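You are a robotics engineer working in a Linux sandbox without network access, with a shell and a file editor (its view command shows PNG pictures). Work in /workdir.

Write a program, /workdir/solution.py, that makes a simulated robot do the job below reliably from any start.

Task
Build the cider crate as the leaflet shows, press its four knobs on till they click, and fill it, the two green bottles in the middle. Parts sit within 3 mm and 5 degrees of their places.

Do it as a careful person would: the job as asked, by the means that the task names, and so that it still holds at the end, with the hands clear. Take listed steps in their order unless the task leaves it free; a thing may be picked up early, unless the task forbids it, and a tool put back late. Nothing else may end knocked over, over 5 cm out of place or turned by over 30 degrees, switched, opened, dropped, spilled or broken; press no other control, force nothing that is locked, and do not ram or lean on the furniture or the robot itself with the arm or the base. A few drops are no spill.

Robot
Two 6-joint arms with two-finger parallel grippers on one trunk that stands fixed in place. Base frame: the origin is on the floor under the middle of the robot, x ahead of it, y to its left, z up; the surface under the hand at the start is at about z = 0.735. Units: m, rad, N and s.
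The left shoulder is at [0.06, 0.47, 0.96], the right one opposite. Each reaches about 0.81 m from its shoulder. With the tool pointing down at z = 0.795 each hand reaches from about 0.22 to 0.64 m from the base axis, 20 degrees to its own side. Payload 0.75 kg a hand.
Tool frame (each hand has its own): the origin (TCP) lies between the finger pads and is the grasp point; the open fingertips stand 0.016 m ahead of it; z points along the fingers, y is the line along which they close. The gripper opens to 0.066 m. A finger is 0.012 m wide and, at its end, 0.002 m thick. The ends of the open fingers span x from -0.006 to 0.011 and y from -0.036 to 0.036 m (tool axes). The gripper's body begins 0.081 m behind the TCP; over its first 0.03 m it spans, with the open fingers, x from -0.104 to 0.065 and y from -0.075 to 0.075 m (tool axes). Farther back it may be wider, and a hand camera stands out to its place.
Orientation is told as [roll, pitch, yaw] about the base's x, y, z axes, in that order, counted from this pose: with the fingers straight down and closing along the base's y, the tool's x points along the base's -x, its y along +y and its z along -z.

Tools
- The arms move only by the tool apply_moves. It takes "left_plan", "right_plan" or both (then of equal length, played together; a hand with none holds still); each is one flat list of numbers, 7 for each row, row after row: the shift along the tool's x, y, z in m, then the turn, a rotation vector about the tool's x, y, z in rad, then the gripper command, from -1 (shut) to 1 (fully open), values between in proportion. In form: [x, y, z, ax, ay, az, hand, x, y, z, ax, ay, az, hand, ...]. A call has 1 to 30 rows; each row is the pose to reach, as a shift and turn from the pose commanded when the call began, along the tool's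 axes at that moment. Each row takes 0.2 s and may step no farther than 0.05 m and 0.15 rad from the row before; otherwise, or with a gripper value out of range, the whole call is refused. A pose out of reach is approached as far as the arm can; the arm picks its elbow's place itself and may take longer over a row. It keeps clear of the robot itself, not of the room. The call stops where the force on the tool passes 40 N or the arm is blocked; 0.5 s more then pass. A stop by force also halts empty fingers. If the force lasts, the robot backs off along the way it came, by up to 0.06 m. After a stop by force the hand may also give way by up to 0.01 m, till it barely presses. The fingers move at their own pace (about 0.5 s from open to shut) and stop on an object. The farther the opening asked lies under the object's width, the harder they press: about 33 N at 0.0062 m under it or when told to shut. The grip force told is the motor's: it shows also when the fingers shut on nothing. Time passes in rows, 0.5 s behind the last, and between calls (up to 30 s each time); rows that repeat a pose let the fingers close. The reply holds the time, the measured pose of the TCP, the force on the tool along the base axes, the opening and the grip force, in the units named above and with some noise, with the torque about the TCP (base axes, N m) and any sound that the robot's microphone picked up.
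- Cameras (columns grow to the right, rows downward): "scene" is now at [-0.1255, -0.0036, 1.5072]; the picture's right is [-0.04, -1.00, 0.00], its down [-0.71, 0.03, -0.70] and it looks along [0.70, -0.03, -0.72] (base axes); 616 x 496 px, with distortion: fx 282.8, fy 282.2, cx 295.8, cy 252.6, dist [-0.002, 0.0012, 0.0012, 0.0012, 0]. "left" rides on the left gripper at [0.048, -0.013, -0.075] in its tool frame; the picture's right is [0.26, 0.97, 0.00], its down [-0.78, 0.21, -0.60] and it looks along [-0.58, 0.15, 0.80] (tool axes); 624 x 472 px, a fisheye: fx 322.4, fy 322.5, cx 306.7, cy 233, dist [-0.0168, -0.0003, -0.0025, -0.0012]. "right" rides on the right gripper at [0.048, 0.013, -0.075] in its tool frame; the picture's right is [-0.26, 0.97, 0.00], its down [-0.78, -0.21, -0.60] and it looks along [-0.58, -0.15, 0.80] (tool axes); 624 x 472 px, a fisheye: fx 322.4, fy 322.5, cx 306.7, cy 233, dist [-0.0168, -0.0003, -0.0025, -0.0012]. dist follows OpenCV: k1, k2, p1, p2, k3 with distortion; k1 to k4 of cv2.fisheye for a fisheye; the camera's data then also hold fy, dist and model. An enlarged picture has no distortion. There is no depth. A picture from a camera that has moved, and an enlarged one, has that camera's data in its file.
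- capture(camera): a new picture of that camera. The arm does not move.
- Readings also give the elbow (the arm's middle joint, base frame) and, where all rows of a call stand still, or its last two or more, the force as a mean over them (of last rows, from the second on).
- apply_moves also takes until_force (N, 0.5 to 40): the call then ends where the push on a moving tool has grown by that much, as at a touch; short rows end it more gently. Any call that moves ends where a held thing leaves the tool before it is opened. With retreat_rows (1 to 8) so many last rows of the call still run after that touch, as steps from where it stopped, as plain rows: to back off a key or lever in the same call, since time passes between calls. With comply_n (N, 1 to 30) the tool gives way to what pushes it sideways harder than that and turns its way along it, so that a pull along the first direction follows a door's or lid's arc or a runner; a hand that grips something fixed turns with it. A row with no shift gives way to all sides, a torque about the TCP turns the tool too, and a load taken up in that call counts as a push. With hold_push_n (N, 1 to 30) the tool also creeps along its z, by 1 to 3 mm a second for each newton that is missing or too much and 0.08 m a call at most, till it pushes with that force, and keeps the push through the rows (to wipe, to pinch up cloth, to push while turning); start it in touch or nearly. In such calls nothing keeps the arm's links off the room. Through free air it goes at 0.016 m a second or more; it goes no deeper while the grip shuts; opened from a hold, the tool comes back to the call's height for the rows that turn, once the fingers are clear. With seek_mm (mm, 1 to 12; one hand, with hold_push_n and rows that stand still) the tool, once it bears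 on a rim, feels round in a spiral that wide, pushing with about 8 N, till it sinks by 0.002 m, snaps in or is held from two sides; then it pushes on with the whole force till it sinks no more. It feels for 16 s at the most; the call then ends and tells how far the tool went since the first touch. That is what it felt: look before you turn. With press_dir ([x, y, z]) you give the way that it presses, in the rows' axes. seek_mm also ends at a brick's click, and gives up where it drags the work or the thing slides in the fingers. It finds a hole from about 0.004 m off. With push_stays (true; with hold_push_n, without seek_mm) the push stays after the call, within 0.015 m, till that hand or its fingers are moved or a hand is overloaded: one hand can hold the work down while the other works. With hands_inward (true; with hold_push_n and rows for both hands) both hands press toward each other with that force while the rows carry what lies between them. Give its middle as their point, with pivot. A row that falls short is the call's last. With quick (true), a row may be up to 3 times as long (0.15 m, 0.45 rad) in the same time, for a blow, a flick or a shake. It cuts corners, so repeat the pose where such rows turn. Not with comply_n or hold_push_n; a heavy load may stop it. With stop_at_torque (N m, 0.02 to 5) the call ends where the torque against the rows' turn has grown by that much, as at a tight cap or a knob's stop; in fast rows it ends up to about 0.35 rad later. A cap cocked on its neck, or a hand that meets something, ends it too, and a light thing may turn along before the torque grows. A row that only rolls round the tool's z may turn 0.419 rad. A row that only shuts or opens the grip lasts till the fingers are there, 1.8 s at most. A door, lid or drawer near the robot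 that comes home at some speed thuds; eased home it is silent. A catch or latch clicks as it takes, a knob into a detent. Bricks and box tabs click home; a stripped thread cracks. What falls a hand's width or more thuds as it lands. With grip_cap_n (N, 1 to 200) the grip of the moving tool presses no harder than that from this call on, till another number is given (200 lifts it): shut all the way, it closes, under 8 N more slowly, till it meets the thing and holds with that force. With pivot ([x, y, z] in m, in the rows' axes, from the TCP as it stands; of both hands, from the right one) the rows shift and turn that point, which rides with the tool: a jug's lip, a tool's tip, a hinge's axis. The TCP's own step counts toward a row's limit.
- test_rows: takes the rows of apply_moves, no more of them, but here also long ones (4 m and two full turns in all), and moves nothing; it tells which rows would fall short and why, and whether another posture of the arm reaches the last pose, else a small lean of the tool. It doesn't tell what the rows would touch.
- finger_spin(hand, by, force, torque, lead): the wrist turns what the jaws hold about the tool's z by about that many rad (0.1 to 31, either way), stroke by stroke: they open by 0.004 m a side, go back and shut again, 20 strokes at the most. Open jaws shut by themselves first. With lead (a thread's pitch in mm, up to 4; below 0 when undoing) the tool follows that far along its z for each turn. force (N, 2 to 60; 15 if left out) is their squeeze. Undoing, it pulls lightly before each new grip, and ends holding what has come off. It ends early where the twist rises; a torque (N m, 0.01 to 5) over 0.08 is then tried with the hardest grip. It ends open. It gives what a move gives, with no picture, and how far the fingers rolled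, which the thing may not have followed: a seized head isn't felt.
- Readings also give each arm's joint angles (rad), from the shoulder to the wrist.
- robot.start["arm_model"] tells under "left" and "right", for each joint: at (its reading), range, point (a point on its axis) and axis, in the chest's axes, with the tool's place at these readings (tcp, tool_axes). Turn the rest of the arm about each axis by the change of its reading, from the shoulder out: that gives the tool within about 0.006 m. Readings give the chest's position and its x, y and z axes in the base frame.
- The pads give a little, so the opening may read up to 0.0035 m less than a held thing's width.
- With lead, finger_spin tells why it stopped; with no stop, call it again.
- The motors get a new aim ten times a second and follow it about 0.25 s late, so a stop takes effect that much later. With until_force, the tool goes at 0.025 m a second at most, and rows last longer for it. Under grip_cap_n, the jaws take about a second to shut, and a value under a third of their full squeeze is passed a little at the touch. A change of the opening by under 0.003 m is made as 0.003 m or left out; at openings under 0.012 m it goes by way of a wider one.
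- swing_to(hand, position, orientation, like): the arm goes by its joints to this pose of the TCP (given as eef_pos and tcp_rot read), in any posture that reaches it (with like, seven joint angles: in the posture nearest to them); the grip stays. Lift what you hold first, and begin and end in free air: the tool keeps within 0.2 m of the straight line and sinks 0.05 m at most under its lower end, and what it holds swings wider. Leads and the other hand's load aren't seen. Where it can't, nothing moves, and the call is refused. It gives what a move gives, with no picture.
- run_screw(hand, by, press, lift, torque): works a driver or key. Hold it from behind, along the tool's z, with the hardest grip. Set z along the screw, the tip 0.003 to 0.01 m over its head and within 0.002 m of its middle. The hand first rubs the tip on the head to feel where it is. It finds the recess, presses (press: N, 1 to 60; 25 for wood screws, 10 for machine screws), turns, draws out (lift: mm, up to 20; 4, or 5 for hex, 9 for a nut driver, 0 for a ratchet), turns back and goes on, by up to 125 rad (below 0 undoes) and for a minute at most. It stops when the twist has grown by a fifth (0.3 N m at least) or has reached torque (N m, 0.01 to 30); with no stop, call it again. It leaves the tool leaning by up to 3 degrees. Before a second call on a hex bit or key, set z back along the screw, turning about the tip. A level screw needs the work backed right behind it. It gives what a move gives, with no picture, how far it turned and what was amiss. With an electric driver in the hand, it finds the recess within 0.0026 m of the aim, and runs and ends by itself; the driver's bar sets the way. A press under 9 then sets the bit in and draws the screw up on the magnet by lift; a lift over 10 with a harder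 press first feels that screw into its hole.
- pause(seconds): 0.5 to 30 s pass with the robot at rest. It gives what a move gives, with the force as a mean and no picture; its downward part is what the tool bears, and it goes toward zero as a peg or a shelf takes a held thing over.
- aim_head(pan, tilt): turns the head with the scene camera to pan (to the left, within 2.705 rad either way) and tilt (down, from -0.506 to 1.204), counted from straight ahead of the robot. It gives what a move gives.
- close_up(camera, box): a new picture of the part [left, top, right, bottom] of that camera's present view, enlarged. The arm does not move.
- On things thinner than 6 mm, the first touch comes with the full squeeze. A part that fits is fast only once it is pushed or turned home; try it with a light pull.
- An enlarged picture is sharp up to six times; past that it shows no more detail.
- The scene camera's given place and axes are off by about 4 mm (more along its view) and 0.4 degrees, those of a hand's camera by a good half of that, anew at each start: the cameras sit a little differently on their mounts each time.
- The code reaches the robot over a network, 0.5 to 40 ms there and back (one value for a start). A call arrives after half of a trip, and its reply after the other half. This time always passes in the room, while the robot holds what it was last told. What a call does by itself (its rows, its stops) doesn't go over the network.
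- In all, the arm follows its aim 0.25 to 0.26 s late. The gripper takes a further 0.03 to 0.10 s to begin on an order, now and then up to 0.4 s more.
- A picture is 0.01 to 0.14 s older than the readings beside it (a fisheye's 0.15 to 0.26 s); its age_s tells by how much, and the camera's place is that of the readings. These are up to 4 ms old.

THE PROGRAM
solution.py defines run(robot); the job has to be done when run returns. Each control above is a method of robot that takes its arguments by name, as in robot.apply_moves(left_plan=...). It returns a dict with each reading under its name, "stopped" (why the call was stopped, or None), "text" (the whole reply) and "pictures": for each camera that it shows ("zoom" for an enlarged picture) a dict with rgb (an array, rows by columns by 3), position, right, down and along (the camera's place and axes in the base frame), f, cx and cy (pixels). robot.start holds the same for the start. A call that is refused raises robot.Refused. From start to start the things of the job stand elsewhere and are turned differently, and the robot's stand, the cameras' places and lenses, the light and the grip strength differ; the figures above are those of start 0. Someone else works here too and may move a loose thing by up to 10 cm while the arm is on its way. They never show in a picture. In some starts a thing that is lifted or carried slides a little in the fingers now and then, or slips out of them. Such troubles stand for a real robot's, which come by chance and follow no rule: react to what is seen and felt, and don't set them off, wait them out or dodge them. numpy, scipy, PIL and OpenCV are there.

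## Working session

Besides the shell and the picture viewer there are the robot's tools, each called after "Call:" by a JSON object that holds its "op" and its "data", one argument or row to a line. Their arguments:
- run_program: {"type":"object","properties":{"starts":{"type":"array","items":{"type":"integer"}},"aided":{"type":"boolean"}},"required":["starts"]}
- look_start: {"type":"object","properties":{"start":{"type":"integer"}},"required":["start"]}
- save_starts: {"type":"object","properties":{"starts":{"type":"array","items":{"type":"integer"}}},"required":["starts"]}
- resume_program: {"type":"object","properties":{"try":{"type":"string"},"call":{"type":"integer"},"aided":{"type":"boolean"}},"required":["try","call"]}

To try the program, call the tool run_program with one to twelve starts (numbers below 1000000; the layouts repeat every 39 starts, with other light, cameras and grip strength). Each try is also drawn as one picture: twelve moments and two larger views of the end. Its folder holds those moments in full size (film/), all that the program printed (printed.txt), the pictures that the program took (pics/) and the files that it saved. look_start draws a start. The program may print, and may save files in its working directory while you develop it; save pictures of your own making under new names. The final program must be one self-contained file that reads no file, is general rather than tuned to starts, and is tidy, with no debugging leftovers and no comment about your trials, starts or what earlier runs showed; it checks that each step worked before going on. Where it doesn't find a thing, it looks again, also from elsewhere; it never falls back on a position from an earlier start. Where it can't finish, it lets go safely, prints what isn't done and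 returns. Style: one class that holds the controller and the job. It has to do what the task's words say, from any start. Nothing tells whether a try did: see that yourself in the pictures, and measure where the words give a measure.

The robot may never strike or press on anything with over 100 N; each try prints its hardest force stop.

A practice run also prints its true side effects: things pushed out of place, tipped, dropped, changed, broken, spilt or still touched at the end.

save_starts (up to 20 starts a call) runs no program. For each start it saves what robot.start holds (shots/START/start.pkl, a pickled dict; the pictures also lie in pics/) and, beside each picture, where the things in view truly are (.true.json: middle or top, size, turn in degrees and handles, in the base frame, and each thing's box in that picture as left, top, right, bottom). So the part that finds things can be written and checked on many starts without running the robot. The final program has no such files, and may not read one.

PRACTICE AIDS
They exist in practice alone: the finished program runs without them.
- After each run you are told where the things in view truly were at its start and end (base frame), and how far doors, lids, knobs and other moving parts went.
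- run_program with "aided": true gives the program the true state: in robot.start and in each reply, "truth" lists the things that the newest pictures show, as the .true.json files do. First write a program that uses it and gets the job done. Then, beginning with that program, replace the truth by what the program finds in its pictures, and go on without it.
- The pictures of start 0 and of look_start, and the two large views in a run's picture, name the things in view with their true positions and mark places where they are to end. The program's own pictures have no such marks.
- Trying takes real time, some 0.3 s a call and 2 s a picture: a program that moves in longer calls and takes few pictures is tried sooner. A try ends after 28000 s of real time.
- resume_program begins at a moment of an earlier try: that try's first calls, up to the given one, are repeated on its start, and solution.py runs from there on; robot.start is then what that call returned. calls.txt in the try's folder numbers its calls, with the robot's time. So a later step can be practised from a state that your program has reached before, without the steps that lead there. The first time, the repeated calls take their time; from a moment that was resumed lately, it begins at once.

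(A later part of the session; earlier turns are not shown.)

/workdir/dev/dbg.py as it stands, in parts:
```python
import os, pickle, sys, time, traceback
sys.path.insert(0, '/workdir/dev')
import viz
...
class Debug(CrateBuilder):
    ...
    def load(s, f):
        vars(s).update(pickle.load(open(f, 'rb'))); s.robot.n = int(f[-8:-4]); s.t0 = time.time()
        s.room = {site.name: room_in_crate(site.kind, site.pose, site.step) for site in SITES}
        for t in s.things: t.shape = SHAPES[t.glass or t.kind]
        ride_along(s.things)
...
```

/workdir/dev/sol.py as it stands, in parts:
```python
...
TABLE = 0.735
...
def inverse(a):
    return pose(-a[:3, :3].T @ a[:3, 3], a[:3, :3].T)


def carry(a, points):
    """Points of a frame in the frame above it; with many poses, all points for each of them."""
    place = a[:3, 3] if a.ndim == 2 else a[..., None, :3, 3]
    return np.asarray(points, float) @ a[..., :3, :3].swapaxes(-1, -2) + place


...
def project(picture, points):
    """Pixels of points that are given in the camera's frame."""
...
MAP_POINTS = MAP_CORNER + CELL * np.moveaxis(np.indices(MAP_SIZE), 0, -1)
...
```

Call:
{"op": "run_program", "data": {
  "starts": [55,73,41,43,49,50,57,61,62,66,72,76],
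  "aided": true
}}

```text
start 55: the program ran to its end; ended at 1273 s after 852 calls; force stops 0; side effects: none; picture: runs/028_start55/film.png
truly, at the start (base frame, m): crate floor middle [0.538, 0.098, 0.785], turned -84.0 degrees; short slat middle [0.566, 0.28, 0.744], turned 11.0 degrees; long slat middle [0.315, 0.407, 0.744], turned -90.0 degrees; short slat middle [0.548, 0.345, 0.744], turned -7.0 degrees; long slat middle [0.388, 0.418, 0.744], turned -86.0 degrees; short slat middle [0.579, 0.397, 0.744], turned 2.0 degrees; long slat middle [0.271, 0.095, 0.744], turned -84.0 degrees; short slat middle [0.507, 0.576, 0.744], turned 43.0 degrees; long slat middle [0.396, 0.089, 0.744], turned -86.0 degrees; cross divider middle [0.34, -0.08, 0.773], turned 0.0 degrees; cross divider middle [0.34, -0.13, 0.773], turned 0.0 degrees; stubby cider bottle middle [0.477, -0.09, 0.82], turned -83.0 degrees; stubby apple juice bottle middle [0.48, -0.198, 0.82], turned -112.0 degrees; stubby cider bottle middle [0.465, -0.286, 0.82], turned -100.0 degrees; stubby cider bottle middle [0.583, -0.096, 0.82], turned -73.0 degrees; stubby apple juice bottle middle [0.602, -0.21, 0.82], turned -90.0 degrees
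truly, at the end (base frame, m): crate floor middle [0.363, 0.081, 0.785], turned -1.0 degrees; short slat middle [0.473, 0.079, 0.794], turned -91.0 degrees; long slat middle [0.361, 0.004, 0.812], turned 179.0 degrees; short slat middle [0.252, 0.083, 0.794], turned -91.0 degrees; long slat middle [0.365, 0.157, 0.812], turned -1.0 degrees; short slat middle [0.253, 0.083, 0.758], turned -91.0 degrees; long slat middle [0.365, 0.157, 0.776], turned -1.0 degrees; short slat middle [0.473, 0.08, 0.758], turned 89.0 degrees; long slat middle [0.362, 0.004, 0.776], turned 179.0 degrees; cross divider middle [0.398, 0.081, 0.779], turned 88.0 degrees; cross divider middle [0.33, 0.082, 0.779], turned 89.0 degrees; stubby cider bottle middle [0.429, 0.045, 0.834], turned 7.0 degrees; stubby apple juice bottle middle [0.363, 0.113, 0.834], turned -37.0 degrees; stubby cider bottle middle [0.434, 0.111, 0.834], turned 31.0 degrees; stubby cider bottle middle [0.294, 0.116, 0.834], turned 2.0 degrees; stubby apple juice bottle middle [0.365, 0.047, 0.834], turned -62.0 degrees
Looking anew: a long is not where it was
The crate is built, its knobs have clicked and it is filled.
real 2015 s, in calls 1803 s; open sites 0

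start 73: the program ran to its end; ended at 610 s after 242 calls; force stops 0; side effects: porch crate side2 on the floor; picture: runs/028_start73/film.png
truly, at the start (base frame, m): crate floor middle [0.614, 0.122, 0.785], turned -1.0 degrees; short slat middle [0.636, 0.247, 0.744], turned 0.0 degrees; long slat middle [0.4, 0.373, 0.744], turned -91.0 degrees; short slat middle [0.628, 0.314, 0.744], turned -1.0 degrees; long slat middle [0.45, 0.38, 0.744], turned -95.0 degrees; short slat middle [0.639, 0.466, 0.744], turned 58.0 degrees; long slat middle [0.385, 0.09, 0.744], turned -95.0 degrees; short slat middle [0.536, 0.432, 0.744], turned -102.0 degrees; long slat middle [0.445, 0.054, 0.744], turned -92.0 degrees; cross divider middle [0.44, -0.13, 0.773], turned 0.0 degrees; cross divider middle [0.44, -0.18, 0.773], turned 0.0 degrees; stubby cider bottle middle [0.568, -0.149, 0.82], turned -106.0 degrees; stubby apple juice bottle middle [0.574, -0.255, 0.82], turned -90.0 degrees; stubby cider bottle middle [0.59, -0.374, 0.82], turned -87.0 degrees; stubby cider bottle middle [0.661, -0.103, 0.82], turned -110.0 degrees; stubby apple juice bottle middle [0.755, -0.252, 0.82], turned -125.0 degrees
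truly, at the end (base frame, m): crate floor middle [0.614, 0.122, 0.785], turned -1.0 degrees; short slat middle [0.636, 0.247, 0.744], turned 0.0 degrees; long slat middle [0.4, 0.373, 0.744], turned -91.0 degrees; short slat middle [0.628, 0.314, 0.744], turned -1.0 degrees; long slat middle [0.45, 0.38, 0.744], turned -95.0 degrees; short slat middle [0.639, 0.466, 0.744], turned 58.0 degrees; long slat middle [0.314, 0.297, 0.009], turned 90.0 degrees; short slat middle [0.536, 0.432, 0.744], turned -102.0 degrees; long slat middle [0.445, 0.054, 0.744], turned -92.0 degrees; cross divider middle [0.44, -0.13, 0.773], turned 0.0 degrees; cross divider middle [0.44, -0.18, 0.773], turned 0.0 degrees; stubby cider bottle middle [0.568, -0.149, 0.82], turned -106.0 degrees; stubby apple juice bottle middle [0.574, -0.255, 0.82], turned -90.0 degrees; stubby cider bottle middle [0.59, -0.374, 0.82], turned -87.0 degrees; stubby cider bottle middle [0.661, -0.103, 0.82], turned -110.0 degrees; stubby apple juice bottle middle [0.755, -0.252, 0.82], turned -125.0 degrees
Looking anew: a long is not where it was put
Looking anew: a long is not to be found
Looking anew: a long is not to be found
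Looking anew: a long is not to be found
Looking anew: a long is not to be found
Looking anew: a long is not to be found
Stopped: a long is not to be found. Knobs not pressed home: 0. Not in place: 2 x divider, 4 x short, 4 x long, 4 x knob, 6 x bottle
real 754 s, in calls 519 s; open sites 20

start 41: the program ran to its end; ended at 1189 s after 623 calls; force stops 0; side effects: porch crate side1 on the floor; picture: runs/028_start41/film.png
truly, at the start (base frame, m): crate floor middle [0.491, -0.045, 0.785], turned -91.0 degrees; short slat middle [0.541, 0.12, 0.744], turned 2.0 degrees; long slat middle [0.288, 0.284, 0.744], turned -94.0 degrees; short slat middle [0.523, 0.198, 0.744], turned 4.0 degrees; long slat middle [0.366, 0.268, 0.744], turned -94.0 degrees; short slat middle [0.592, 0.27, 0.744], turned -5.0 degrees; long slat middle [0.304, -0.005, 0.744], turned -90.0 degrees; short slat middle [0.528, 0.358, 0.744], turned -25.0 degrees; long slat middle [0.348, -0.017, 0.744], turned -89.0 degrees; cross divider middle [0.34, -0.23, 0.773], turned 0.0 degrees; cross divider middle [0.34, -0.28, 0.773], turned 0.0 degrees; stubby cider bottle middle [0.497, -0.232, 0.82], turned -83.0 degrees; stubby apple juice bottle middle [0.484, -0.319, 0.82], turned 44.0 degrees; stubby cider bottle middle [0.374, -0.448, 0.82], turned -59.0 degrees; stubby cider bottle middle [0.597, -0.252, 0.82], turned 174.0 degrees; stubby apple juice bottle middle [0.57, -0.345, 0.82], turned -90.0 degrees
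truly, at the end (base frame, m): crate floor middle [0.418, -0.068, 0.785], turned 91.0 degrees; short slat middle [0.584, 0.527, 0.744], turned -29.0 degrees; long slat middle [0.288, 0.284, 0.744], turned -94.0 degrees; short slat middle [0.42, -0.177, 0.758], turned 1.0 degrees; short slat middle [0.592, 0.27, 0.744], turned -5.0 degrees; long slat middle [0.342, -0.069, 0.776], turned -89.0 degrees; short slat middle [0.416, 0.042, 0.758], turned -179.0 degrees; long slat middle [0.585, 0.428, 0.744], turned -29.0 degrees; cross divider middle [0.418, -0.033, 0.779], turned -179.0 degrees; cross divider middle [0.419, -0.101, 0.779], turned -178.0 degrees; stubby cider bottle middle [0.268, -0.125, 0.82], turned -83.0 degrees; stubby apple juice bottle middle [0.484, -0.319, 0.82], turned 44.0 degrees; stubby cider bottle middle [0.374, -0.448, 0.82], turned -59.0 degrees; stubby cider bottle middle [0.597, -0.252, 0.82], turned 174.0 degrees; stubby apple juice bottle middle [0.57, -0.345, 0.82], turned -90.0 degrees; stubby cider bottle middle [0.689, -0.41, 0.82], turned 90.0 degrees
Looking anew: a bottle is not where it was
Looking anew: a crate is not where it was
Looking anew: there is no way to bring a short to its place
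Looking anew: the fingers did not get down round a crate
Looking anew: there is no way to bring a short to its place
Looking anew: a bottle is not where it was
Looking anew: a long is not where it was put
Looking anew: a long is not to be found
Looking anew: a long is not to be found
Looking anew: a long is not to be found
Looking anew: a long is not to be found
Stopped: a long is not to be found. Knobs not pressed home: 0. Not in place: 3 x long, 2 x short, 4 x knob, 6 x bottle
real 1571 s, in calls 1249 s; open sites 15

start 43: the program ran to its end; ended at 908 s after 581 calls; force stops 0; side effects: none; picture: runs/028_start43/film.png
truly, at the start (base frame, m): crate floor middle [0.514, 0.167, 0.785], turned -179.0 degrees; short slat middle [0.481, 0.034, 0.744], turned -178.0 degrees; long slat middle [0.275, 0.38, 0.744], turned -90.0 degrees; short slat middle [0.532, 0.344, 0.744], turned -1.0 degrees; long slat middle [0.325, 0.415, 0.744], turned -93.0 degrees; short slat middle [0.626, 0.508, 0.744], turned -81.0 degrees; long slat middle [0.281, 0.065, 0.744], turned -92.0 degrees; short slat middle [0.493, 0.577, 0.744], turned -40.0 degrees; long slat middle [0.34, 0.148, 0.744], turned -88.0 degrees; cross divider middle [0.34, -0.08, 0.773], turned 0.0 degrees; cross divider middle [0.34, -0.13, 0.773], turned 0.0 degrees; stubby cider bottle middle [0.478, -0.098, 0.82], turned -94.0 degrees; stubby apple juice bottle middle [0.488, -0.194, 0.82], turned -90.0 degrees; stubby cider bottle middle [0.421, -0.295, 0.82], turned -105.0 degrees; stubby cider bottle middle [0.608, -0.058, 0.82], turned -65.0 degrees; stubby apple juice bottle middle [0.678, -0.179, 0.82], turned 27.0 degrees
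truly, at the end (base frame, m): crate floor middle [0.368, 0.092, 0.785], turned 179.0 degrees; short slat middle [0.478, 0.091, 0.758], turned -91.0 degrees; long slat middle [0.367, 0.016, 0.812], turned 179.0 degrees; short slat middle [0.258, 0.093, 0.758], turned -91.0 degrees; long slat middle [0.369, 0.168, 0.812], turned 0.0 degrees; short slat middle [0.479, 0.091, 0.794], turned -91.0 degrees; long slat middle [0.368, 0.016, 0.776], turned 0.0 degrees; short slat middle [0.258, 0.093, 0.794], turned -91.0 degrees; long slat middle [0.369, 0.168, 0.776], turned -1.0 degrees; cross divider middle [0.403, 0.092, 0.779], turned 89.0 degrees; cross divider middle [0.335, 0.093, 0.779], turned 89.0 degrees; stubby cider bottle middle [0.478, -0.098, 0.82], turned -94.0 degrees; stubby apple juice bottle middle [0.488, -0.194, 0.82], turned -90.0 degrees; stubby cider bottle middle [0.421, -0.295, 0.82], turned -105.0 degrees; stubby cider bottle middle [0.608, -0.058, 0.82], turned -65.0 degrees; stubby apple juice bottle middle [0.678, -0.179, 0.82], turned 27.0 degrees
Looking anew: the fingers did not get down round a knob
Looking anew: the fingers did not get down round a knob
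Looking anew: the fingers did not get down round a knob
Looking anew: the fingers did not get down round a knob
Looking anew: the fingers did not get down round a knob
Looking anew: the fingers did not get down round a knob
Stopped: the fingers did not get down round a knob. Knobs not pressed home: 0. Not in place: 2 x knob, 6 x bottle
real 1331 s, in calls 1135 s; open sites 8

start 49: the program ran to its end; ended at 536 s after 319 calls; force stops 1, the hardest at 40 N; side effects: porch crate divider1 is still touched; picture: runs/028_start49/film.png
truly, at the start (base frame, m): crate floor middle [0.547, 0.016, 0.785], turned -90.0 degrees; short slat middle [0.524, 0.22, 0.744], turned -11.0 degrees; long slat middle [0.278, 0.292, 0.744], turned -92.0 degrees; short slat middle [0.416, 0.051, 0.744], turned -86.0 degrees; long slat middle [0.342, 0.314, 0.744], turned -97.0 degrees; short slat middle [0.535, 0.295, 0.744], turned -6.0 degrees; long slat middle [0.294, 0.021, 0.744], turned -88.0 degrees; short slat middle [0.441, 0.484, 0.744], turned 167.0 degrees; long slat middle [0.353, 0.022, 0.744], turned -96.0 degrees; cross divider middle [0.34, -0.18, 0.773], turned 0.0 degrees; cross divider middle [0.34, -0.23, 0.773], turned 0.0 degrees; stubby cider bottle middle [0.468, -0.189, 0.82], turned 178.0 degrees; stubby apple juice bottle middle [0.493, -0.293, 0.82], turned -96.0 degrees; stubby cider bottle middle [0.452, -0.382, 0.82], turned -5.0 degrees; stubby cider bottle middle [0.577, -0.212, 0.82], turned -76.0 degrees; stubby apple juice bottle middle [0.729, -0.288, 0.82], turned -153.0 degrees
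truly, at the end (base frame, m): crate floor middle [0.364, -0.587, 0.797], turned -60.0 degrees; short slat middle [0.524, 0.22, 0.744], turned -11.0 degrees; long slat middle [0.278, 0.292, 0.744], turned -92.0 degrees; short slat middle [0.592, -0.527, 0.744], turned -150.0 degrees; long slat middle [0.342, 0.314, 0.744], turned -97.0 degrees; short slat middle [0.535, 0.295, 0.744], turned -6.0 degrees; long slat middle [0.403, -0.498, 0.745], turned 180.0 degrees; short slat middle [0.441, 0.484, 0.744], turned 167.0 degrees; long slat middle [0.595, 0.397, 0.744], turned 0.0 degrees; cross divider middle [0.288, -0.621, 0.761], turned 26.0 degrees; cross divider middle [0.372, -0.625, 0.818], turned 31.0 degrees; stubby cider bottle middle [0.468, -0.189, 0.82], turned 178.0 degrees; stubby apple juice bottle middle [0.493, -0.293, 0.82], turned -96.0 degrees; stubby cider bottle middle [0.452, -0.382, 0.82], turned -5.0 degrees; stubby cider bottle middle [0.577, -0.212, 0.82], turned -76.0 degrees; stubby apple juice bottle middle [0.729, -0.288, 0.82], turned -153.0 degrees
Looking anew: a divider does not go down
Looking anew: a crate is not where it was
Looking anew: the crate is not to be seen
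Looking anew: the crate is not to be seen
Looking anew: the crate is not to be seen
Looking anew: the crate is not to be seen
Looking anew: the crate is not to be seen
Stopped: the crate is not to be seen. Knobs not pressed home: 0. Not in place: 1 x divider, 4 x short, 4 x long, 4 x knob, 6 x bottle
real 945 s, in calls 674 s; open sites 19

start 50: the program ran to its end; ended at 1335 s after 874 calls; force stops 0; side effects: none; picture: runs/028_start50/film.png
truly, at the start (base frame, m): crate floor middle [0.523, 0.112, 0.785], turned -83.0 degrees; short slat middle [0.528, 0.294, 0.744], turned -8.0 degrees; long slat middle [0.308, 0.401, 0.744], turned -69.0 degrees; short slat middle [0.538, 0.361, 0.744], turned 3.0 degrees; long slat middle [0.396, 0.418, 0.744], turned 88.0 degrees; short slat middle [0.525, 0.42, 0.744], turned -9.0 degrees; long slat middle [0.279, 0.09, 0.744], turned -88.0 degrees; short slat middle [0.611, 0.531, 0.744], turned -156.0 degrees; long slat middle [0.366, 0.116, 0.744], turned -82.0 degrees; cross divider middle [0.34, -0.08, 0.773], turned 0.0 degrees; cross divider middle [0.34, -0.13, 0.773], turned 0.0 degrees; stubby cider bottle middle [0.52, -0.096, 0.82], turned -118.0 degrees; stubby apple juice bottle middle [0.471, -0.184, 0.82], turned -105.0 degrees; stubby cider bottle middle [0.435, -0.328, 0.82], turned -85.0 degrees; stubby cider bottle middle [0.708, -0.191, 0.82], turned -31.0 degrees; stubby apple juice bottle middle [0.584, -0.237, 0.82], turned 84.0 degrees
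truly, at the end (base frame, m): crate floor middle [0.366, 0.088, 0.785], turned -2.0 degrees; short slat middle [0.256, 0.092, 0.758], turned -92.0 degrees; long slat middle [0.363, 0.011, 0.812], turned -2.0 degrees; short slat middle [0.256, 0.092, 0.794], turned -92.0 degrees; long slat middle [0.369, 0.164, 0.776], turned 178.0 degrees; short slat middle [0.476, 0.083, 0.758], turned 88.0 degrees; long slat middle [0.368, 0.164, 0.812], turned -2.0 degrees; short slat middle [0.476, 0.084, 0.794], turned 88.0 degrees; long slat middle [0.363, 0.011, 0.776], turned -2.0 degrees; cross divider middle [0.332, 0.089, 0.779], turned 89.0 degrees; cross divider middle [0.4, 0.087, 0.779], turned 90.0 degrees; stubby cider bottle middle [0.298, 0.124, 0.834], turned -134.0 degrees; stubby apple juice bottle middle [0.366, 0.122, 0.834], turned -46.0 degrees; stubby cider bottle middle [0.434, 0.053, 0.834], turned -87.0 degrees; stubby cider bottle middle [0.299, 0.059, 0.834], turned -33.0 degrees; stubby apple juice bottle middle [0.364, 0.053, 0.834], turned 142.0 degrees
Looking anew: a long is not where it was
Looking anew: the left arm has no way to [0.4 0.1 1. ]
The crate is built, its knobs have clicked and it is filled.
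real 2234 s, in calls 2006 s; open sites 0

start 57: the program ran to its end; ended at 1160 s after 769 calls; force stops 7, the hardest at 47 N; side effects: none; picture: runs/028_start57/film.png
truly, at the start (base frame, m): crate floor middle [0.487, -0.068, 0.785], turned -93.0 degrees; short slat middle [0.539, 0.174, 0.744], turned 158.0 degrees; long slat middle [0.279, 0.266, 0.744], turned 81.0 degrees; short slat middle [0.529, 0.098, 0.744], turned 179.0 degrees; long slat middle [0.385, 0.268, 0.744], turned -88.0 degrees; short slat middle [0.532, 0.4, 0.744], turned -145.0 degrees; long slat middle [0.272, -0.006, 0.744], turned -84.0 degrees; short slat middle [0.554, 0.276, 0.744], turned -13.0 degrees; long slat middle [0.35, -0.034, 0.744], turned -84.0 degrees; cross divider middle [0.34, -0.23, 0.773], turned 0.0 degrees; cross divider middle [0.34, -0.28, 0.773], turned 0.0 degrees; stubby cider bottle middle [0.518, -0.262, 0.82], turned -121.0 degrees; stubby apple juice bottle middle [0.469, -0.352, 0.82], turned -100.0 degrees; stubby cider bottle middle [0.444, -0.473, 0.82], turned -51.0 degrees; stubby cider bottle middle [0.776, -0.36, 0.82], turned 34.0 degrees; stubby apple juice bottle middle [0.557, -0.358, 0.82], turned -95.0 degrees
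truly, at the end (base frame, m): crate floor middle [0.403, -0.652, 0.785], turned 179.0 degrees; short slat middle [0.512, -0.655, 0.794], turned -91.0 degrees; long slat middle [0.404, -0.576, 0.812], turned -1.0 degrees; short slat middle [0.512, -0.654, 0.758], turned -91.0 degrees; long slat middle [0.401, -0.728, 0.812], turned 179.0 degrees; short slat middle [0.292, -0.65, 0.758], turned 89.0 degrees; long slat middle [0.404, -0.576, 0.776], turned 179.0 degrees; short slat middle [0.292, -0.65, 0.794], turned 89.0 degrees; long slat middle [0.401, -0.728, 0.776], turned 179.0 degrees; cross divider middle [0.368, -0.651, 0.779], turned -91.0 degrees; cross divider middle [0.436, -0.653, 0.779], turned -91.0 degrees; stubby cider bottle middle [0.518, -0.262, 0.82], turned -121.0 degrees; stubby apple juice bottle middle [0.469, -0.352, 0.82], turned -100.0 degrees; stubby cider bottle middle [0.444, -0.473, 0.82], turned -51.0 degrees; stubby cider bottle middle [0.776, -0.36, 0.82], turned 34.0 degrees; stubby apple juice bottle middle [0.557, -0.358, 0.82], turned -95.0 degrees
Looking anew: a bottle is not where it was
Looking anew: the right arm was stopped: stopped in row 3 (right hand): the force on the tool passed its limit at 42 N (the readings are from after the stop); the commanded pose is now the measured one
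Looking anew: the right arm was stopped: stopped in row 3 (right hand): the force on the tool passed its limit at 46 N (the readings are from after the stop); the commanded pose is now the measured one
Looking anew: the right arm was stopped: stopped in row 3 (right hand): the force on the tool passed its limit at 40 N (the readings are from after the stop); the commanded pose is now the measured one
Looking anew: the right arm was stopped: stopped in row 3 (right hand): the force on the tool passed its limit at 42 N (the readings are from after the stop); the commanded pose is now the measured one
Looking anew: the right arm was stopped: stopped in row 2 (right hand): the force on the tool passed its limit at 42 N (the readings are from after the stop); the commanded pose is now the measured one
Looking anew: a knob does not click
Looking anew: the right arm was stopped: stopped in row 2 (right hand): the force on the tool passed its limit at 47 N (the readings are from after the stop); the commanded pose is now the measured one
Stopped: the right arm was stopped: stopped in row 2 (right hand): the force on the tool passed its limit at 42 N (the readings are from after the stop); the commanded pose is now the measured one. Knobs not pressed home: 1. Not in place: 6 x bottle
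real 2035 s, in calls 1844 s; open sites 6

start 61: the program ran to its end; ended at 1459 s after 826 calls; force stops 1, the hardest at 41 N; side effects: porch crate bottle2 on the floor; picture: runs/028_start61/film.png
truly, at the start (base frame, m): crate floor middle [0.574, 0.175, 0.785], turned -97.0 degrees; short slat middle [0.562, 0.342, 0.744], turned -2.0 degrees; long slat middle [0.33, 0.438, 0.744], turned 98.0 degrees; short slat middle [0.557, 0.404, 0.744], turned 0.0 degrees; long slat middle [0.418, 0.423, 0.744], turned -84.0 degrees; short slat middle [0.602, 0.451, 0.744], turned 174.0 degrees; long slat middle [0.325, 0.16, 0.744], turned -83.0 degrees; short slat middle [0.589, 0.618, 0.744], turned 70.0 degrees; long slat middle [0.408, 0.151, 0.744], turned -86.0 degrees; cross divider middle [0.39, -0.03, 0.773], turned 0.0 degrees; cross divider middle [0.39, -0.08, 0.773], turned 0.0 degrees; stubby cider bottle middle [0.521, -0.03, 0.82], turned -146.0 degrees; stubby apple juice bottle middle [0.464, -0.15, 0.82], turned -166.0 degrees; stubby cider bottle middle [0.485, -0.255, 0.82], turned 169.0 degrees; stubby cider bottle middle [0.631, -0.052, 0.82], turned -29.0 degrees; stubby apple juice bottle middle [0.663, -0.137, 0.82], turned -98.0 degrees
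truly, at the end (base frame, m): crate floor middle [0.373, 0.129, 0.785], turned -1.0 degrees; short slat middle [0.482, 0.127, 0.758], turned 88.0 degrees; long slat middle [0.371, 0.053, 0.812], turned 179.0 degrees; short slat middle [0.483, 0.126, 0.794], turned -91.0 degrees; long slat middle [0.374, 0.205, 0.812], turned -1.0 degrees; short slat middle [0.263, 0.132, 0.794], turned 89.0 degrees; long slat middle [0.371, 0.054, 0.776], turned -1.0 degrees; short slat middle [0.262, 0.132, 0.758], turned 89.0 degrees; long slat middle [0.374, 0.205, 0.776], turned -1.0 degrees; cross divider middle [0.407, 0.128, 0.779], turned -91.0 degrees; cross divider middle [0.338, 0.13, 0.779], turned 89.0 degrees; stubby cider bottle middle [0.521, -0.03, 0.82], turned -146.0 degrees; stubby apple juice bottle middle [0.464, -0.15, 0.82], turned -166.0 degrees; stubby cider bottle middle [0.306, -0.131, 0.029], turned -106.0 degrees; stubby cider bottle middle [0.631, -0.052, 0.82], turned -29.0 degrees; stubby apple juice bottle middle [0.663, -0.137, 0.82], turned -98.0 degrees
Looking anew: a knob is not where it was
Looking anew: the left arm was stopped: stopped in row 3 (left hand): the force on the tool passed its limit at 41 N (the readings are from after the stop); the commanded pose is now the measured one
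Looking anew: a bottle is not where it was put
Looking anew: a bottle is not to be found
Looking anew: a bottle is not to be found
Looking anew: a bottle is not to be found
Looking anew: a bottle is not to be found
Looking anew: a bottle is not to be found
Stopped: a bottle is not to be found. Knobs not pressed home: 0. Not in place: 6 x bottle
real 2095 s, in calls 1835 s; open sites 6

start 62: the program ran to its end; ended at 1679 s after 1086 calls; force stops 0; side effects: porch crate bottle3 on the floor; picture: runs/028_start62/film.png
truly, at the start (base frame, m): crate floor middle [0.507, 0.105, 0.785], turned -86.0 degrees; short slat middle [0.475, 0.282, 0.744], turned 11.0 degrees; long slat middle [0.302, 0.422, 0.744], turned -86.0 degrees; short slat middle [0.503, 0.356, 0.744], turned 8.0 degrees; long slat middle [0.352, 0.376, 0.744], turned -90.0 degrees; short slat middle [0.551, 0.423, 0.744], turned 2.0 degrees; long slat middle [0.297, 0.114, 0.744], turned -95.0 degrees; short slat middle [0.497, 0.567, 0.744], turned 135.0 degrees; long slat middle [0.365, 0.114, 0.744], turned -86.0 degrees; cross divider middle [0.34, -0.08, 0.773], turned 0.0 degrees; cross divider middle [0.34, -0.13, 0.773], turned 0.0 degrees; stubby cider bottle middle [0.562, -0.081, 0.82], turned -78.0 degrees; stubby apple juice bottle middle [0.467, -0.108, 0.82], turned 1.0 degrees; stubby cider bottle middle [0.442, -0.237, 0.82], turned 152.0 degrees; stubby cider bottle middle [0.685, -0.174, 0.82], turned -122.0 degrees; stubby apple juice bottle middle [0.579, -0.177, 0.82], turned 1.0 degrees
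truly, at the end (base frame, m): crate floor middle [0.38, 0.085, 0.785], turned -2.0 degrees; long slat middle [0.377, 0.009, 0.812], turned 178.0 degrees; short slat middle [0.27, 0.089, 0.758], turned -92.0 degrees; long slat middle [0.383, 0.162, 0.812], turned -2.0 degrees; short slat middle [0.27, 0.088, 0.794], turned -92.0 degrees; long slat middle [0.383, 0.161, 0.776], turned -2.0 degrees; short slat middle [0.491, 0.081, 0.794], turned 88.0 degrees; long slat middle [0.378, 0.009, 0.776], turned 178.0 degrees; cross divider middle [0.414, 0.084, 0.779], turned 92.0 degrees; cross divider middle [0.346, 0.087, 0.779], turned 83.0 degrees; stubby cider bottle middle [0.449, 0.047, 0.834], turned -56.0 degrees; stubby apple juice bottle middle [0.382, 0.119, 0.834], turned 57.0 degrees; stubby cider bottle middle [0.448, 0.117, 0.834], turned -77.0 degrees; stubby cider bottle middle [0.417, -1.042, 0.029], turned -165.0 degrees; stubby apple juice bottle middle [0.366, 0.047, 0.837], turned 6.0 degrees; stubby cider bottle middle [0.315, 0.122, 0.834], turned -47.0 degrees
Looking anew: a long is not where it was
Looking anew: a bottle does not go down
Looking anew: a bottle does not go down
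Looking anew: a bottle is not where it was put
Looking anew: a bottle is not to be found
Looking anew: a bottle is not to be found
Looking anew: a bottle is not where it was
Stopped: a bottle is not to be found. Knobs not pressed home: 0. Not in place: 1 x bottle
real 2948 s, in calls 2707 s; open sites 1

start 66: the program ran to its end; ended at 936 s after 619 calls; force stops 7, the hardest at 48 N; side effects: none; picture: runs/028_start66/film.png
truly, at the start (base frame, m): crate floor middle [0.536, -0.029, 0.785], turned -89.0 degrees; short slat middle [0.546, 0.154, 0.744], turned 7.0 degrees; long slat middle [0.319, 0.237, 0.744], turned -85.0 degrees; short slat middle [0.594, 0.203, 0.744], turned 1.0 degrees; long slat middle [0.389, 0.269, 0.744], turned -88.0 degrees; short slat middle [0.517, 0.291, 0.744], turned -7.0 degrees; long slat middle [0.334, -0.06, 0.744], turned -87.0 degrees; short slat middle [0.613, 0.378, 0.744], turned -21.0 degrees; long slat middle [0.388, -0.064, 0.744], turned -91.0 degrees; cross divider middle [0.39, -0.23, 0.773], turned 0.0 degrees; cross divider middle [0.39, -0.28, 0.773], turned 0.0 degrees; stubby cider bottle middle [0.571, -0.237, 0.82], turned -101.0 degrees; stubby apple juice bottle middle [0.541, -0.338, 0.82], turned -80.0 degrees; stubby cider bottle middle [0.437, -0.405, 0.82], turned 12.0 degrees; stubby cider bottle middle [0.698, -0.365, 0.82], turned 90.0 degrees; stubby apple juice bottle middle [0.657, -0.257, 0.82], turned -80.0 degrees
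truly, at the end (base frame, m): crate floor middle [0.362, -0.093, 0.785], turned 179.0 degrees; short slat middle [0.252, -0.091, 0.758], turned -91.0 degrees; long slat middle [0.361, -0.168, 0.812], turned -1.0 degrees; short slat middle [0.472, -0.094, 0.794], turned -91.0 degrees; long slat middle [0.364, -0.017, 0.812], turned -1.0 degrees; short slat middle [0.472, -0.094, 0.758], turned -91.0 degrees; long slat middle [0.363, -0.016, 0.776], turned 179.0 degrees; short slat middle [0.252, -0.091, 0.794], turned -91.0 degrees; long slat middle [0.361, -0.169, 0.776], turned 179.0 degrees; cross divider middle [0.396, -0.093, 0.779], turned -95.0 degrees; cross divider middle [0.328, -0.092, 0.779], turned -92.0 degrees; stubby cider bottle middle [0.571, -0.237, 0.82], turned -101.0 degrees; stubby apple juice bottle middle [0.541, -0.338, 0.82], turned -80.0 degrees; stubby cider bottle middle [0.437, -0.405, 0.82], turned 12.0 degrees; stubby cider bottle middle [0.698, -0.365, 0.82], turned 90.0 degrees; stubby apple juice bottle middle [0.657, -0.257, 0.82], turned -80.0 degrees
Looking anew: there is no way to bring a short to its place
Looking anew: the right arm was stopped: stopped in row 3 (right hand): the force on the tool passed its limit at 42 N (the readings are from after the stop); the commanded pose is now the measured one
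Looking anew: the right arm was stopped: stopped in row 3 (right hand): the force on the tool passed its limit at 42 N (the readings are from after the stop); the commanded pose is now the measured one
Looking anew: the right arm was stopped: stopped in row 2 (right hand): the force on the tool passed its limit at 47 N (the readings are from after the stop); the commanded pose is now the measured one
Looking anew: the right arm was stopped: stopped in row 3 (right hand): the force on the tool passed its limit at 40 N (the readings are from after the stop); the commanded pose is now the measured one
Looking anew: the right arm was stopped: stopped in row 3 (right hand): the force on the tool passed its limit at 48 N (the readings are from after the stop); the commanded pose is now the measured one
Looking anew: the right arm was stopped: stopped in row 2 (right hand): the force on the tool passed its limit at 41 N (the readings are from after the stop); the commanded pose is now the measured one
Stopped: the right arm was stopped: stopped in row 3 (right hand): the force on the tool passed its limit at 40 N (the readings are from after the stop); the commanded pose is now the measured one. Knobs not pressed home: 1. Not in place: 3 x knob, 6 x bottle
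real 1493 s, in calls 1323 s; open sites 9

start 72: the program ran to its end; ended at 859 s after 494 calls; force stops 0; side effects: none; picture: runs/028_start72/film.png
truly, at the start (base frame, m): crate floor middle [0.548, 0.145, 0.785], turned -91.0 degrees; short slat middle [0.551, 0.324, 0.744], turned 4.0 degrees; long slat middle [0.263, 0.38, 0.744], turned -89.0 degrees; short slat middle [0.647, 0.543, 0.744], turned -70.0 degrees; long slat middle [0.371, 0.432, 0.744], turned -83.0 degrees; short slat middle [0.503, 0.384, 0.744], turned -6.0 degrees; long slat middle [0.283, 0.089, 0.744], turned -82.0 degrees; short slat middle [0.506, 0.509, 0.744], turned -72.0 degrees; long slat middle [0.355, 0.109, 0.744], turned 94.0 degrees; cross divider middle [0.34, -0.08, 0.773], turned 0.0 degrees; cross divider middle [0.34, -0.13, 0.773], turned 0.0 degrees; stubby cider bottle middle [0.542, -0.048, 0.82], turned -101.0 degrees; stubby apple juice bottle middle [0.455, -0.207, 0.82], turned -5.0 degrees; stubby cider bottle middle [0.45, -0.311, 0.82], turned 48.0 degrees; stubby cider bottle middle [0.714, -0.219, 0.82], turned 158.0 degrees; stubby apple juice bottle middle [0.597, -0.203, 0.82], turned -106.0 degrees
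truly, at the end (base frame, m): crate floor middle [0.362, 0.09, 0.785], turned 0.0 degrees; short slat middle [0.251, 0.089, 0.794], turned -90.0 degrees; long slat middle [0.362, 0.167, 0.812], turned -180.0 degrees; short slat middle [0.472, 0.091, 0.794], turned -90.0 degrees; long slat middle [0.362, 0.014, 0.776], turned 0.0 degrees; short slat middle [0.472, 0.091, 0.758], turned 90.0 degrees; long slat middle [0.362, 0.014, 0.812], turned -180.0 degrees; short slat middle [0.252, 0.089, 0.758], turned -89.0 degrees; long slat middle [0.361, 0.167, 0.776], turned -180.0 degrees; cross divider middle [0.396, 0.091, 0.779], turned 91.0 degrees; cross divider middle [0.327, 0.09, 0.779], turned 90.0 degrees; stubby cider bottle middle [0.542, -0.048, 0.82], turned -101.0 degrees; stubby apple juice bottle middle [0.455, -0.207, 0.82], turned -5.0 degrees; stubby cider bottle middle [0.45, -0.311, 0.82], turned 48.0 degrees; stubby cider bottle middle [0.714, -0.219, 0.82], turned 158.0 degrees; stubby apple juice bottle middle [0.597, -0.203, 0.82], turned -106.0 degrees
Looking anew: a short is not where it was
Looking anew: the fingers did not get down round a knob
Looking anew: the fingers did not get down round a knob
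Looking anew: the fingers did not get down round a knob
Looking anew: the fingers did not get down round a knob
Looking anew: the fingers did not get down round a knob
Looking anew: the fingers did not get down round a knob
Stopped: the fingers did not get down round a knob. Knobs not pressed home: 0. Not in place: 4 x knob, 6 x bottle
real 1201 s, in calls 971 s; open sites 10

start 76: the program ran to its end; ended at 1244 s after 616 calls; force stops 0; side effects: none; picture: runs/028_start76/film.png
truly, at the start (base frame, m): crate floor middle [0.596, -0.061, 0.785], turned 86.0 degrees; short slat middle [0.51, 0.157, 0.744], turned 3.0 degrees; long slat middle [0.337, 0.286, 0.744], turned -95.0 degrees; short slat middle [0.574, 0.215, 0.744], turned 0.0 degrees; long slat middle [0.392, 0.395, 0.744], turned -89.0 degrees; short slat middle [0.687, 0.265, 0.744], turned -4.0 degrees; long slat middle [0.355, -0.033, 0.744], turned -69.0 degrees; short slat middle [0.564, 0.398, 0.744], turned -130.0 degrees; long slat middle [0.452, -0.024, 0.744], turned -91.0 degrees; cross divider middle [0.39, -0.23, 0.773], turned 0.0 degrees; cross divider middle [0.39, -0.28, 0.773], turned 0.0 degrees; stubby cider bottle middle [0.55, -0.269, 0.82], turned -90.0 degrees; stubby apple juice bottle middle [0.539, -0.35, 0.82], turned 80.0 degrees; stubby cider bottle middle [0.434, -0.362, 0.82], turned 99.0 degrees; stubby cider bottle middle [0.742, -0.358, 0.82], turned -94.0 degrees; stubby apple juice bottle middle [0.647, -0.266, 0.82], turned -69.0 degrees
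truly, at the end (base frame, m): crate floor middle [0.334, -0.012, 0.785], turned -90.0 degrees; short slat middle [0.333, 0.098, 0.758], turned 1.0 degrees; long slat middle [0.41, -0.012, 0.776], turned 91.0 degrees; short slat middle [0.583, -0.156, 0.744], turned -61.0 degrees; long slat middle [0.392, 0.395, 0.744], turned -89.0 degrees; short slat middle [0.333, 0.098, 0.794], turned 0.0 degrees; long slat middle [0.44, -0.523, 0.746], turned -111.0 degrees; short slat middle [0.335, -0.123, 0.758], turned 0.0 degrees; long slat middle [0.259, -0.012, 0.776], turned -90.0 degrees; cross divider middle [0.334, 0.021, 0.779], turned 176.0 degrees; cross divider middle [0.335, -0.047, 0.779], turned 179.0 degrees; stubby cider bottle middle [0.293, -0.598, 0.82], turned -78.0 degrees; stubby apple juice bottle middle [0.539, -0.35, 0.82], turned 80.0 degrees; stubby cider bottle middle [0.434, -0.362, 0.82], turned 99.0 degrees; stubby cider bottle middle [0.742, -0.358, 0.82], turned -94.0 degrees; stubby apple juice bottle middle [0.567, -0.692, 0.82], turned -54.0 degrees
Looking anew: a short is not where it was
Looking anew: a crate is not where it was
Looking anew: a crate is not where it was
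Looking anew: a crate is not where it was
Looking anew: there is no way to bring a short to its place
Looking anew: the right arm was stopped: stopped in row 4 (right hand): the held thing left the tool; the commanded pose is now the measured one
Looking anew: the fingers closed to 0.0169 m on a long
Looking anew: a long is not where it was
Looking anew: a long is not where it was
Looking anew: the fingers closed to 0.0169 m on a long
Looking anew: the fingers closed to 0.0169 m on a long
Looking anew: there is no way to bring a short to its place
Looking anew: there is no way to bring a short to its place
Looking anew: there is no way to bring a short to its place
Looking anew: there is no way to bring a short to its place
Looking anew: there is no way to bring a short to its place
Looking anew: there is no way to bring a short to its place
Stopped: there is no way to bring a short to its place. Knobs not pressed home: 0. Not in place: 1 x short, 2 x long, 4 x knob, 6 x bottle
real 1954 s, in calls 1283 s; open sites 13
```

```bash
cd /workdir
for s in 73 41 61 62; do echo == $s; grep -E "WAY|TROUBLE|~~|!!" runs/028_start$s/log.txt | grep -B3 -m1 "where it was put" | sed -E 's/ tilt 0.0//g; s/ 0.7350//g; s/ yaw//g' | cut -c1-200; done; cat src/p2_finding.py
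```

```text
== 73
[15 33s] WAY left long - RELAY cost 3.7 lean 0 (0.3866 0.0910 -95.0) (0.3150 0.3000 90.0)
   ~~ call 36 heard: thud ['stopped', 'text', 'time', 'chest position', 'chest axes', 'head pan, tilt', 'heard', 'truth', 'pictures']
   ~~ call 37 heard: thud ['stopped', 'text', 'time', 'chest position', 'chest axes', 'head pan, tilt', 'heard', 'truth', 'pictures']
[41 76s] TROUBLE RuntimeError('a long is not where it was put') 
== 41
[435 718s] TROUBLE RuntimeError('a bottle is not where it was') 
[442 730s] WAY left long - RELAY cost 2.6 lean 30 (0.3063 0.5510 0.9926 -0.6 tilt 29.6) (0.5150 0.6750 -30.0)
   ~~ call 451 heard: thud ['stopped', 'text', 'time', 'chest position', 'chest axes', 'head pan, tilt', 'heard', 'truth', 'pictures']
[456 754s] TROUBLE RuntimeError('a long is not where it was put') 
== 61
[568 878s] WAY right knob (5, 0.11, 0.076)  cost 0.5 lean 12 (0.3076 -0.2885 -0.0) (0.2694 0.0531 0.8209 74.4)
   ~~ call 602 heard: snap ['stopped', 'text', 'time', 'chest position', 'chest axes', 'head pan, tilt', 'heard', 'stops so far', 'truth', 'pictures']
[604 930s] WAY right bottle - RELAY cost 3.8 lean 0 (0.4927 -0.2545 0.0) (0.2900 -0.0500 -0.0)
[625 956s] TROUBLE RuntimeError('a bottle is not where it was put') 
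== 62
[924 1329s] TROUBLE RuntimeError('a bottle does not go down') 
[931 1340s] WAY right bottle - RELAY cost 3.9 lean 51 (0.1183 -0.5538 0.9605 -4.9 tilt 49.4) (0.3150 -0.6250 -0.0)
   ~~ call 945 heard: thud, thud ['stopped', 'text', 'time', 'chest position', 'chest axes', 'head pan, tilt', 'heard', 'truth', 'pictures']
[949 1355s] TROUBLE RuntimeError('a bottle is not where it was put') 


# ---------------------------------------------------------------- finding things by colour

CELL = 0.002                                        # side of a cell of the maps of the table
MAP_CORNER, MAP_SIZE = np.array([0.05, -0.95]), (500, 950)
MAP_POINTS = MAP_CORNER + CELL * np.moveaxis(np.indices(MAP_SIZE), 0, -1)

# What shows each kind from above: colour, half length, half width, height and least match.
MARKS = {
    "leaflet": ("white", 0.205, 0.008, 0.005, 0.20),
    "crate": ("warm", 0.125, 0.090, 0.014, 0.45),
    "long": ("warm", 0.123, 0.013, 0.015, 0.40),
    "short": ("green", 0.089, 0.013, 0.015, 0.40),
    "divider": ("white", 0.066, 0.006, 0.062, 0.30),
    "bottle": ("warm", 0.014, 0.014, 0.166, 0.35),
    "knob": ("yellow", 0.012, 0.012, 0.014, 0.30),
}
ROUND = ("bottle", "knob")


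def colour_masks(image):
    """Which pixels have the colours of the kit, once the picture is balanced on the table."""
    def hues(colours):
        red, green, blue = np.moveaxis(np.log(colours + 8), -1, 0)
        return red - green, blue - green, colours.max(-1)

    redness, blueness, level = hues(image)
    table = image[(redness > 0.22) & (blueness > -0.2) & (level > 50)]
    if len(table) > 5000:
        redness, blueness, level = hues(image * (RED / np.median(table, 0)).astype(np.float32))
    return {"table": (redness > 0.2) & (blueness > -0.15) & (level > 45),
            "warm": (np.abs(redness - 0.1) < 0.23) & (blueness < -0.06) & (level > 110),
            "yellow": (np.abs(redness - 0.1) < 0.25) & (blueness < -0.5) & (level > 90),
            "green": (redness < -0.2) & (blueness > -0.4) & (level > 70),
            "white": (np.abs(redness) < 0.15) & (blueness > -0.07) & (level > 120)}


def colour_map(views, colour, height):
    """Where a level plane shows the colour and no known thing or arm is in the way."""
    points = np.dstack([MAP_POINTS, np.full(MAP_SIZE, TABLE + height)])
    result = np.zeros(MAP_SIZE, bool)
    for view in views:
        eye = view.body.pose @ view.mount
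        seen = carry(inverse(eye), points)
        pixels = project(view.picture, seen)
        shown = sample(colour_masks(view.image)[colour].astype(np.float32), pixels) > 0.5
        shown &= in_picture(view.picture, seen, pixels, 1) & ~result
        rays = points[shown] - eye[:3, 3]
        depth, _, owner = cast(view.things + view.robot, eye[:3, 3], unit(rays))
        shown[shown] = (owner < 0) | (depth > length(rays) + 0.03)
        result |= shown
    return result


def sightings(views, kind, table, count):
    """The likeliest places of things of a kind that stand on the table, the best one first."""
    colour, half_length, half_width, height, least = MARKS[kind]
    shown = colour_map(views, colour, height).astype(np.float32)
    rim = 0.007
    half = int((np.hypot(half_length, half_width) + 2 * rim) / CELL)
    offsets = CELL * (np.moveaxis(np.indices((2 * half + 1,) * 2), 0, -1) - half)
    best, best_yaw = np.zeros((2, *MAP_SIZE))
    for yaw in [0.0] if kind in ROUND else np.radians(np.arange(-180, 0, 4)):
        local = np.abs(offsets @ about(2, yaw)[:2, :2])
        outside = (length(local) - half_length if kind in ROUND else
                   (local - (half_length, half_width)).max(-1))
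        inner, ring = outside < 0, (outside > 0.002) & (outside < 0.002 + rim)
        match = cv2.filter2D(shown, -1, (inner / inner.sum() - ring / ring.sum()).astype(np.float32))
        best_yaw[match > best] = yaw
        best = np.maximum(match, best)
    best *= table > 0.01
    places = []
    while len(places) < count and best.max() > least:
        cell = np.unravel_index(best.argmax(), MAP_SIZE)
        places.append(upright(*MAP_POINTS[cell], TABLE, best_yaw[cell]))
        local = np.abs((MAP_POINTS - MAP_POINTS[cell]) @ places[-1][:2, :2])
        best[(local < (half_length + 0.008, half_width + 0.008)).all(-1)] = 0
    return places


def glass_colour(views, bottle):
    """Whether a bottle is green or brown, from its neck and shoulder."""
    angle, height = np.meshgrid(np.linspace(0, 2 * np.pi, 24), np.linspace(0.10, 0.155, 12))
    radius = np.interp(height, (0.099, 0.138), (BOTTLE_RADIUS, 0.012))
    points = carry(bottle.pose, np.dstack([radius * np.cos(angle), radius * np.sin(angle), height]))
    votes = 0
    for view in views:
        eye = view.body.pose @ view.mount
        seen, rays = carry(inverse(eye), points), (points - eye[:3, 3]).reshape(-1, 3)
        pixels = project(view.picture, seen)
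        clear = cast(view.things + view.robot, eye[:3, 3], unit(rays))[0] > length(rays) - 0.002
        colours = sample(view.image, pixels)[in_picture(view.picture, seen, pixels) &
                                             clear.reshape(angle.shape)]
        votes += np.sign(colours[:, 1] - colours[:, 0]).sum()
    return "green" if votes > 0 else "brown"


def table_top(views):
    """Map of how far inside the table's edge each cell lies, from the hull of the table's colour."""
    shown = cv2.morphologyEx(colour_map(views, "table", 0).astype(np.uint8), cv2.MORPH_OPEN,
                             np.ones((5, 5), np.uint8))
    rims = cv2.findContours(shown, cv2.RETR_EXTERNAL, cv2.CHAIN_APPROX_SIMPLE)[0]
    hull = cv2.convexHull(max(rims, key=cv2.contourArea))
    inside = cv2.fillConvexPoly(np.zeros(MAP_SIZE, np.uint8), hull, 1)
    return CELL * cv2.distanceTransform(inside, cv2.DIST_L2, 5)
```

```bash
cd /workdir; cat > dev/t4.py <<'E'
import sys, pickle, glob; sys.path.insert(0,'/workdir/dev')
from sol import *
out=[]
for s,spot in ((73,(0.315,0.3)),(41,(0.515,0.675)),(61,(0.29,-0.05)),(62,(0.315,-0.625)),(57,(0.4,-0.65)),(49,(0.364,-0.587))):
    d=f'runs/028_start{s}'
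    st=pickle.load(open(sorted(glob.glob(d+'/state_*.pkl'))[0],'rb'))
    img=st['lens']['rgb'].copy(); head=st['head']
    c=cv2.findContours((st['table']>0).astype(np.uint8),cv2.RETR_EXTERNAL,cv2.CHAIN_APPROX_NONE)[0][0][:,0]
    P=np.column_stack([MAP_POINTS[c[:,1],c[:,0]],np.full(len(c),TABLE)])
    for p in project(st['lens'],carry(inverse(head.pose),P))[::6]: cv2.circle(img,tuple(p.astype(int)),1,(0,255,255),-1)
    p=project(st['lens'],carry(inverse(head.pose),np.array([[*spot,TABLE]])))[0]; cv2.circle(img,tuple(p.astype(int)),4,(0,255,0),-1)
    cv2.putText(img,str(s),(5,20),0,0.7,(255,255,0),2); out.append(img[100:440])
    print(s,P.min(0).round(3),P.max(0).round(3))
cv2.imwrite('v/a.jpg',np.vstack([np.hstack(out[k:k+2]) for k in (0,2,4)])[...,::-1])
E
python dev/t4.py
```

```text
73 [ 0.254 -0.67   0.735] [1.024 0.834 0.735]
41 [ 0.224 -0.784  0.735] [0.93  0.774 0.735]
61 [ 0.234 -0.644  0.735] [0.992 0.878 0.735]
62 [ 0.238 -0.676  0.735] [0.956 0.856 0.735]
57 [ 0.232 -0.766  0.735] [0.946 0.854 0.735]
49 [ 0.216 -0.728  0.735] [0.926 0.804 0.735]
```

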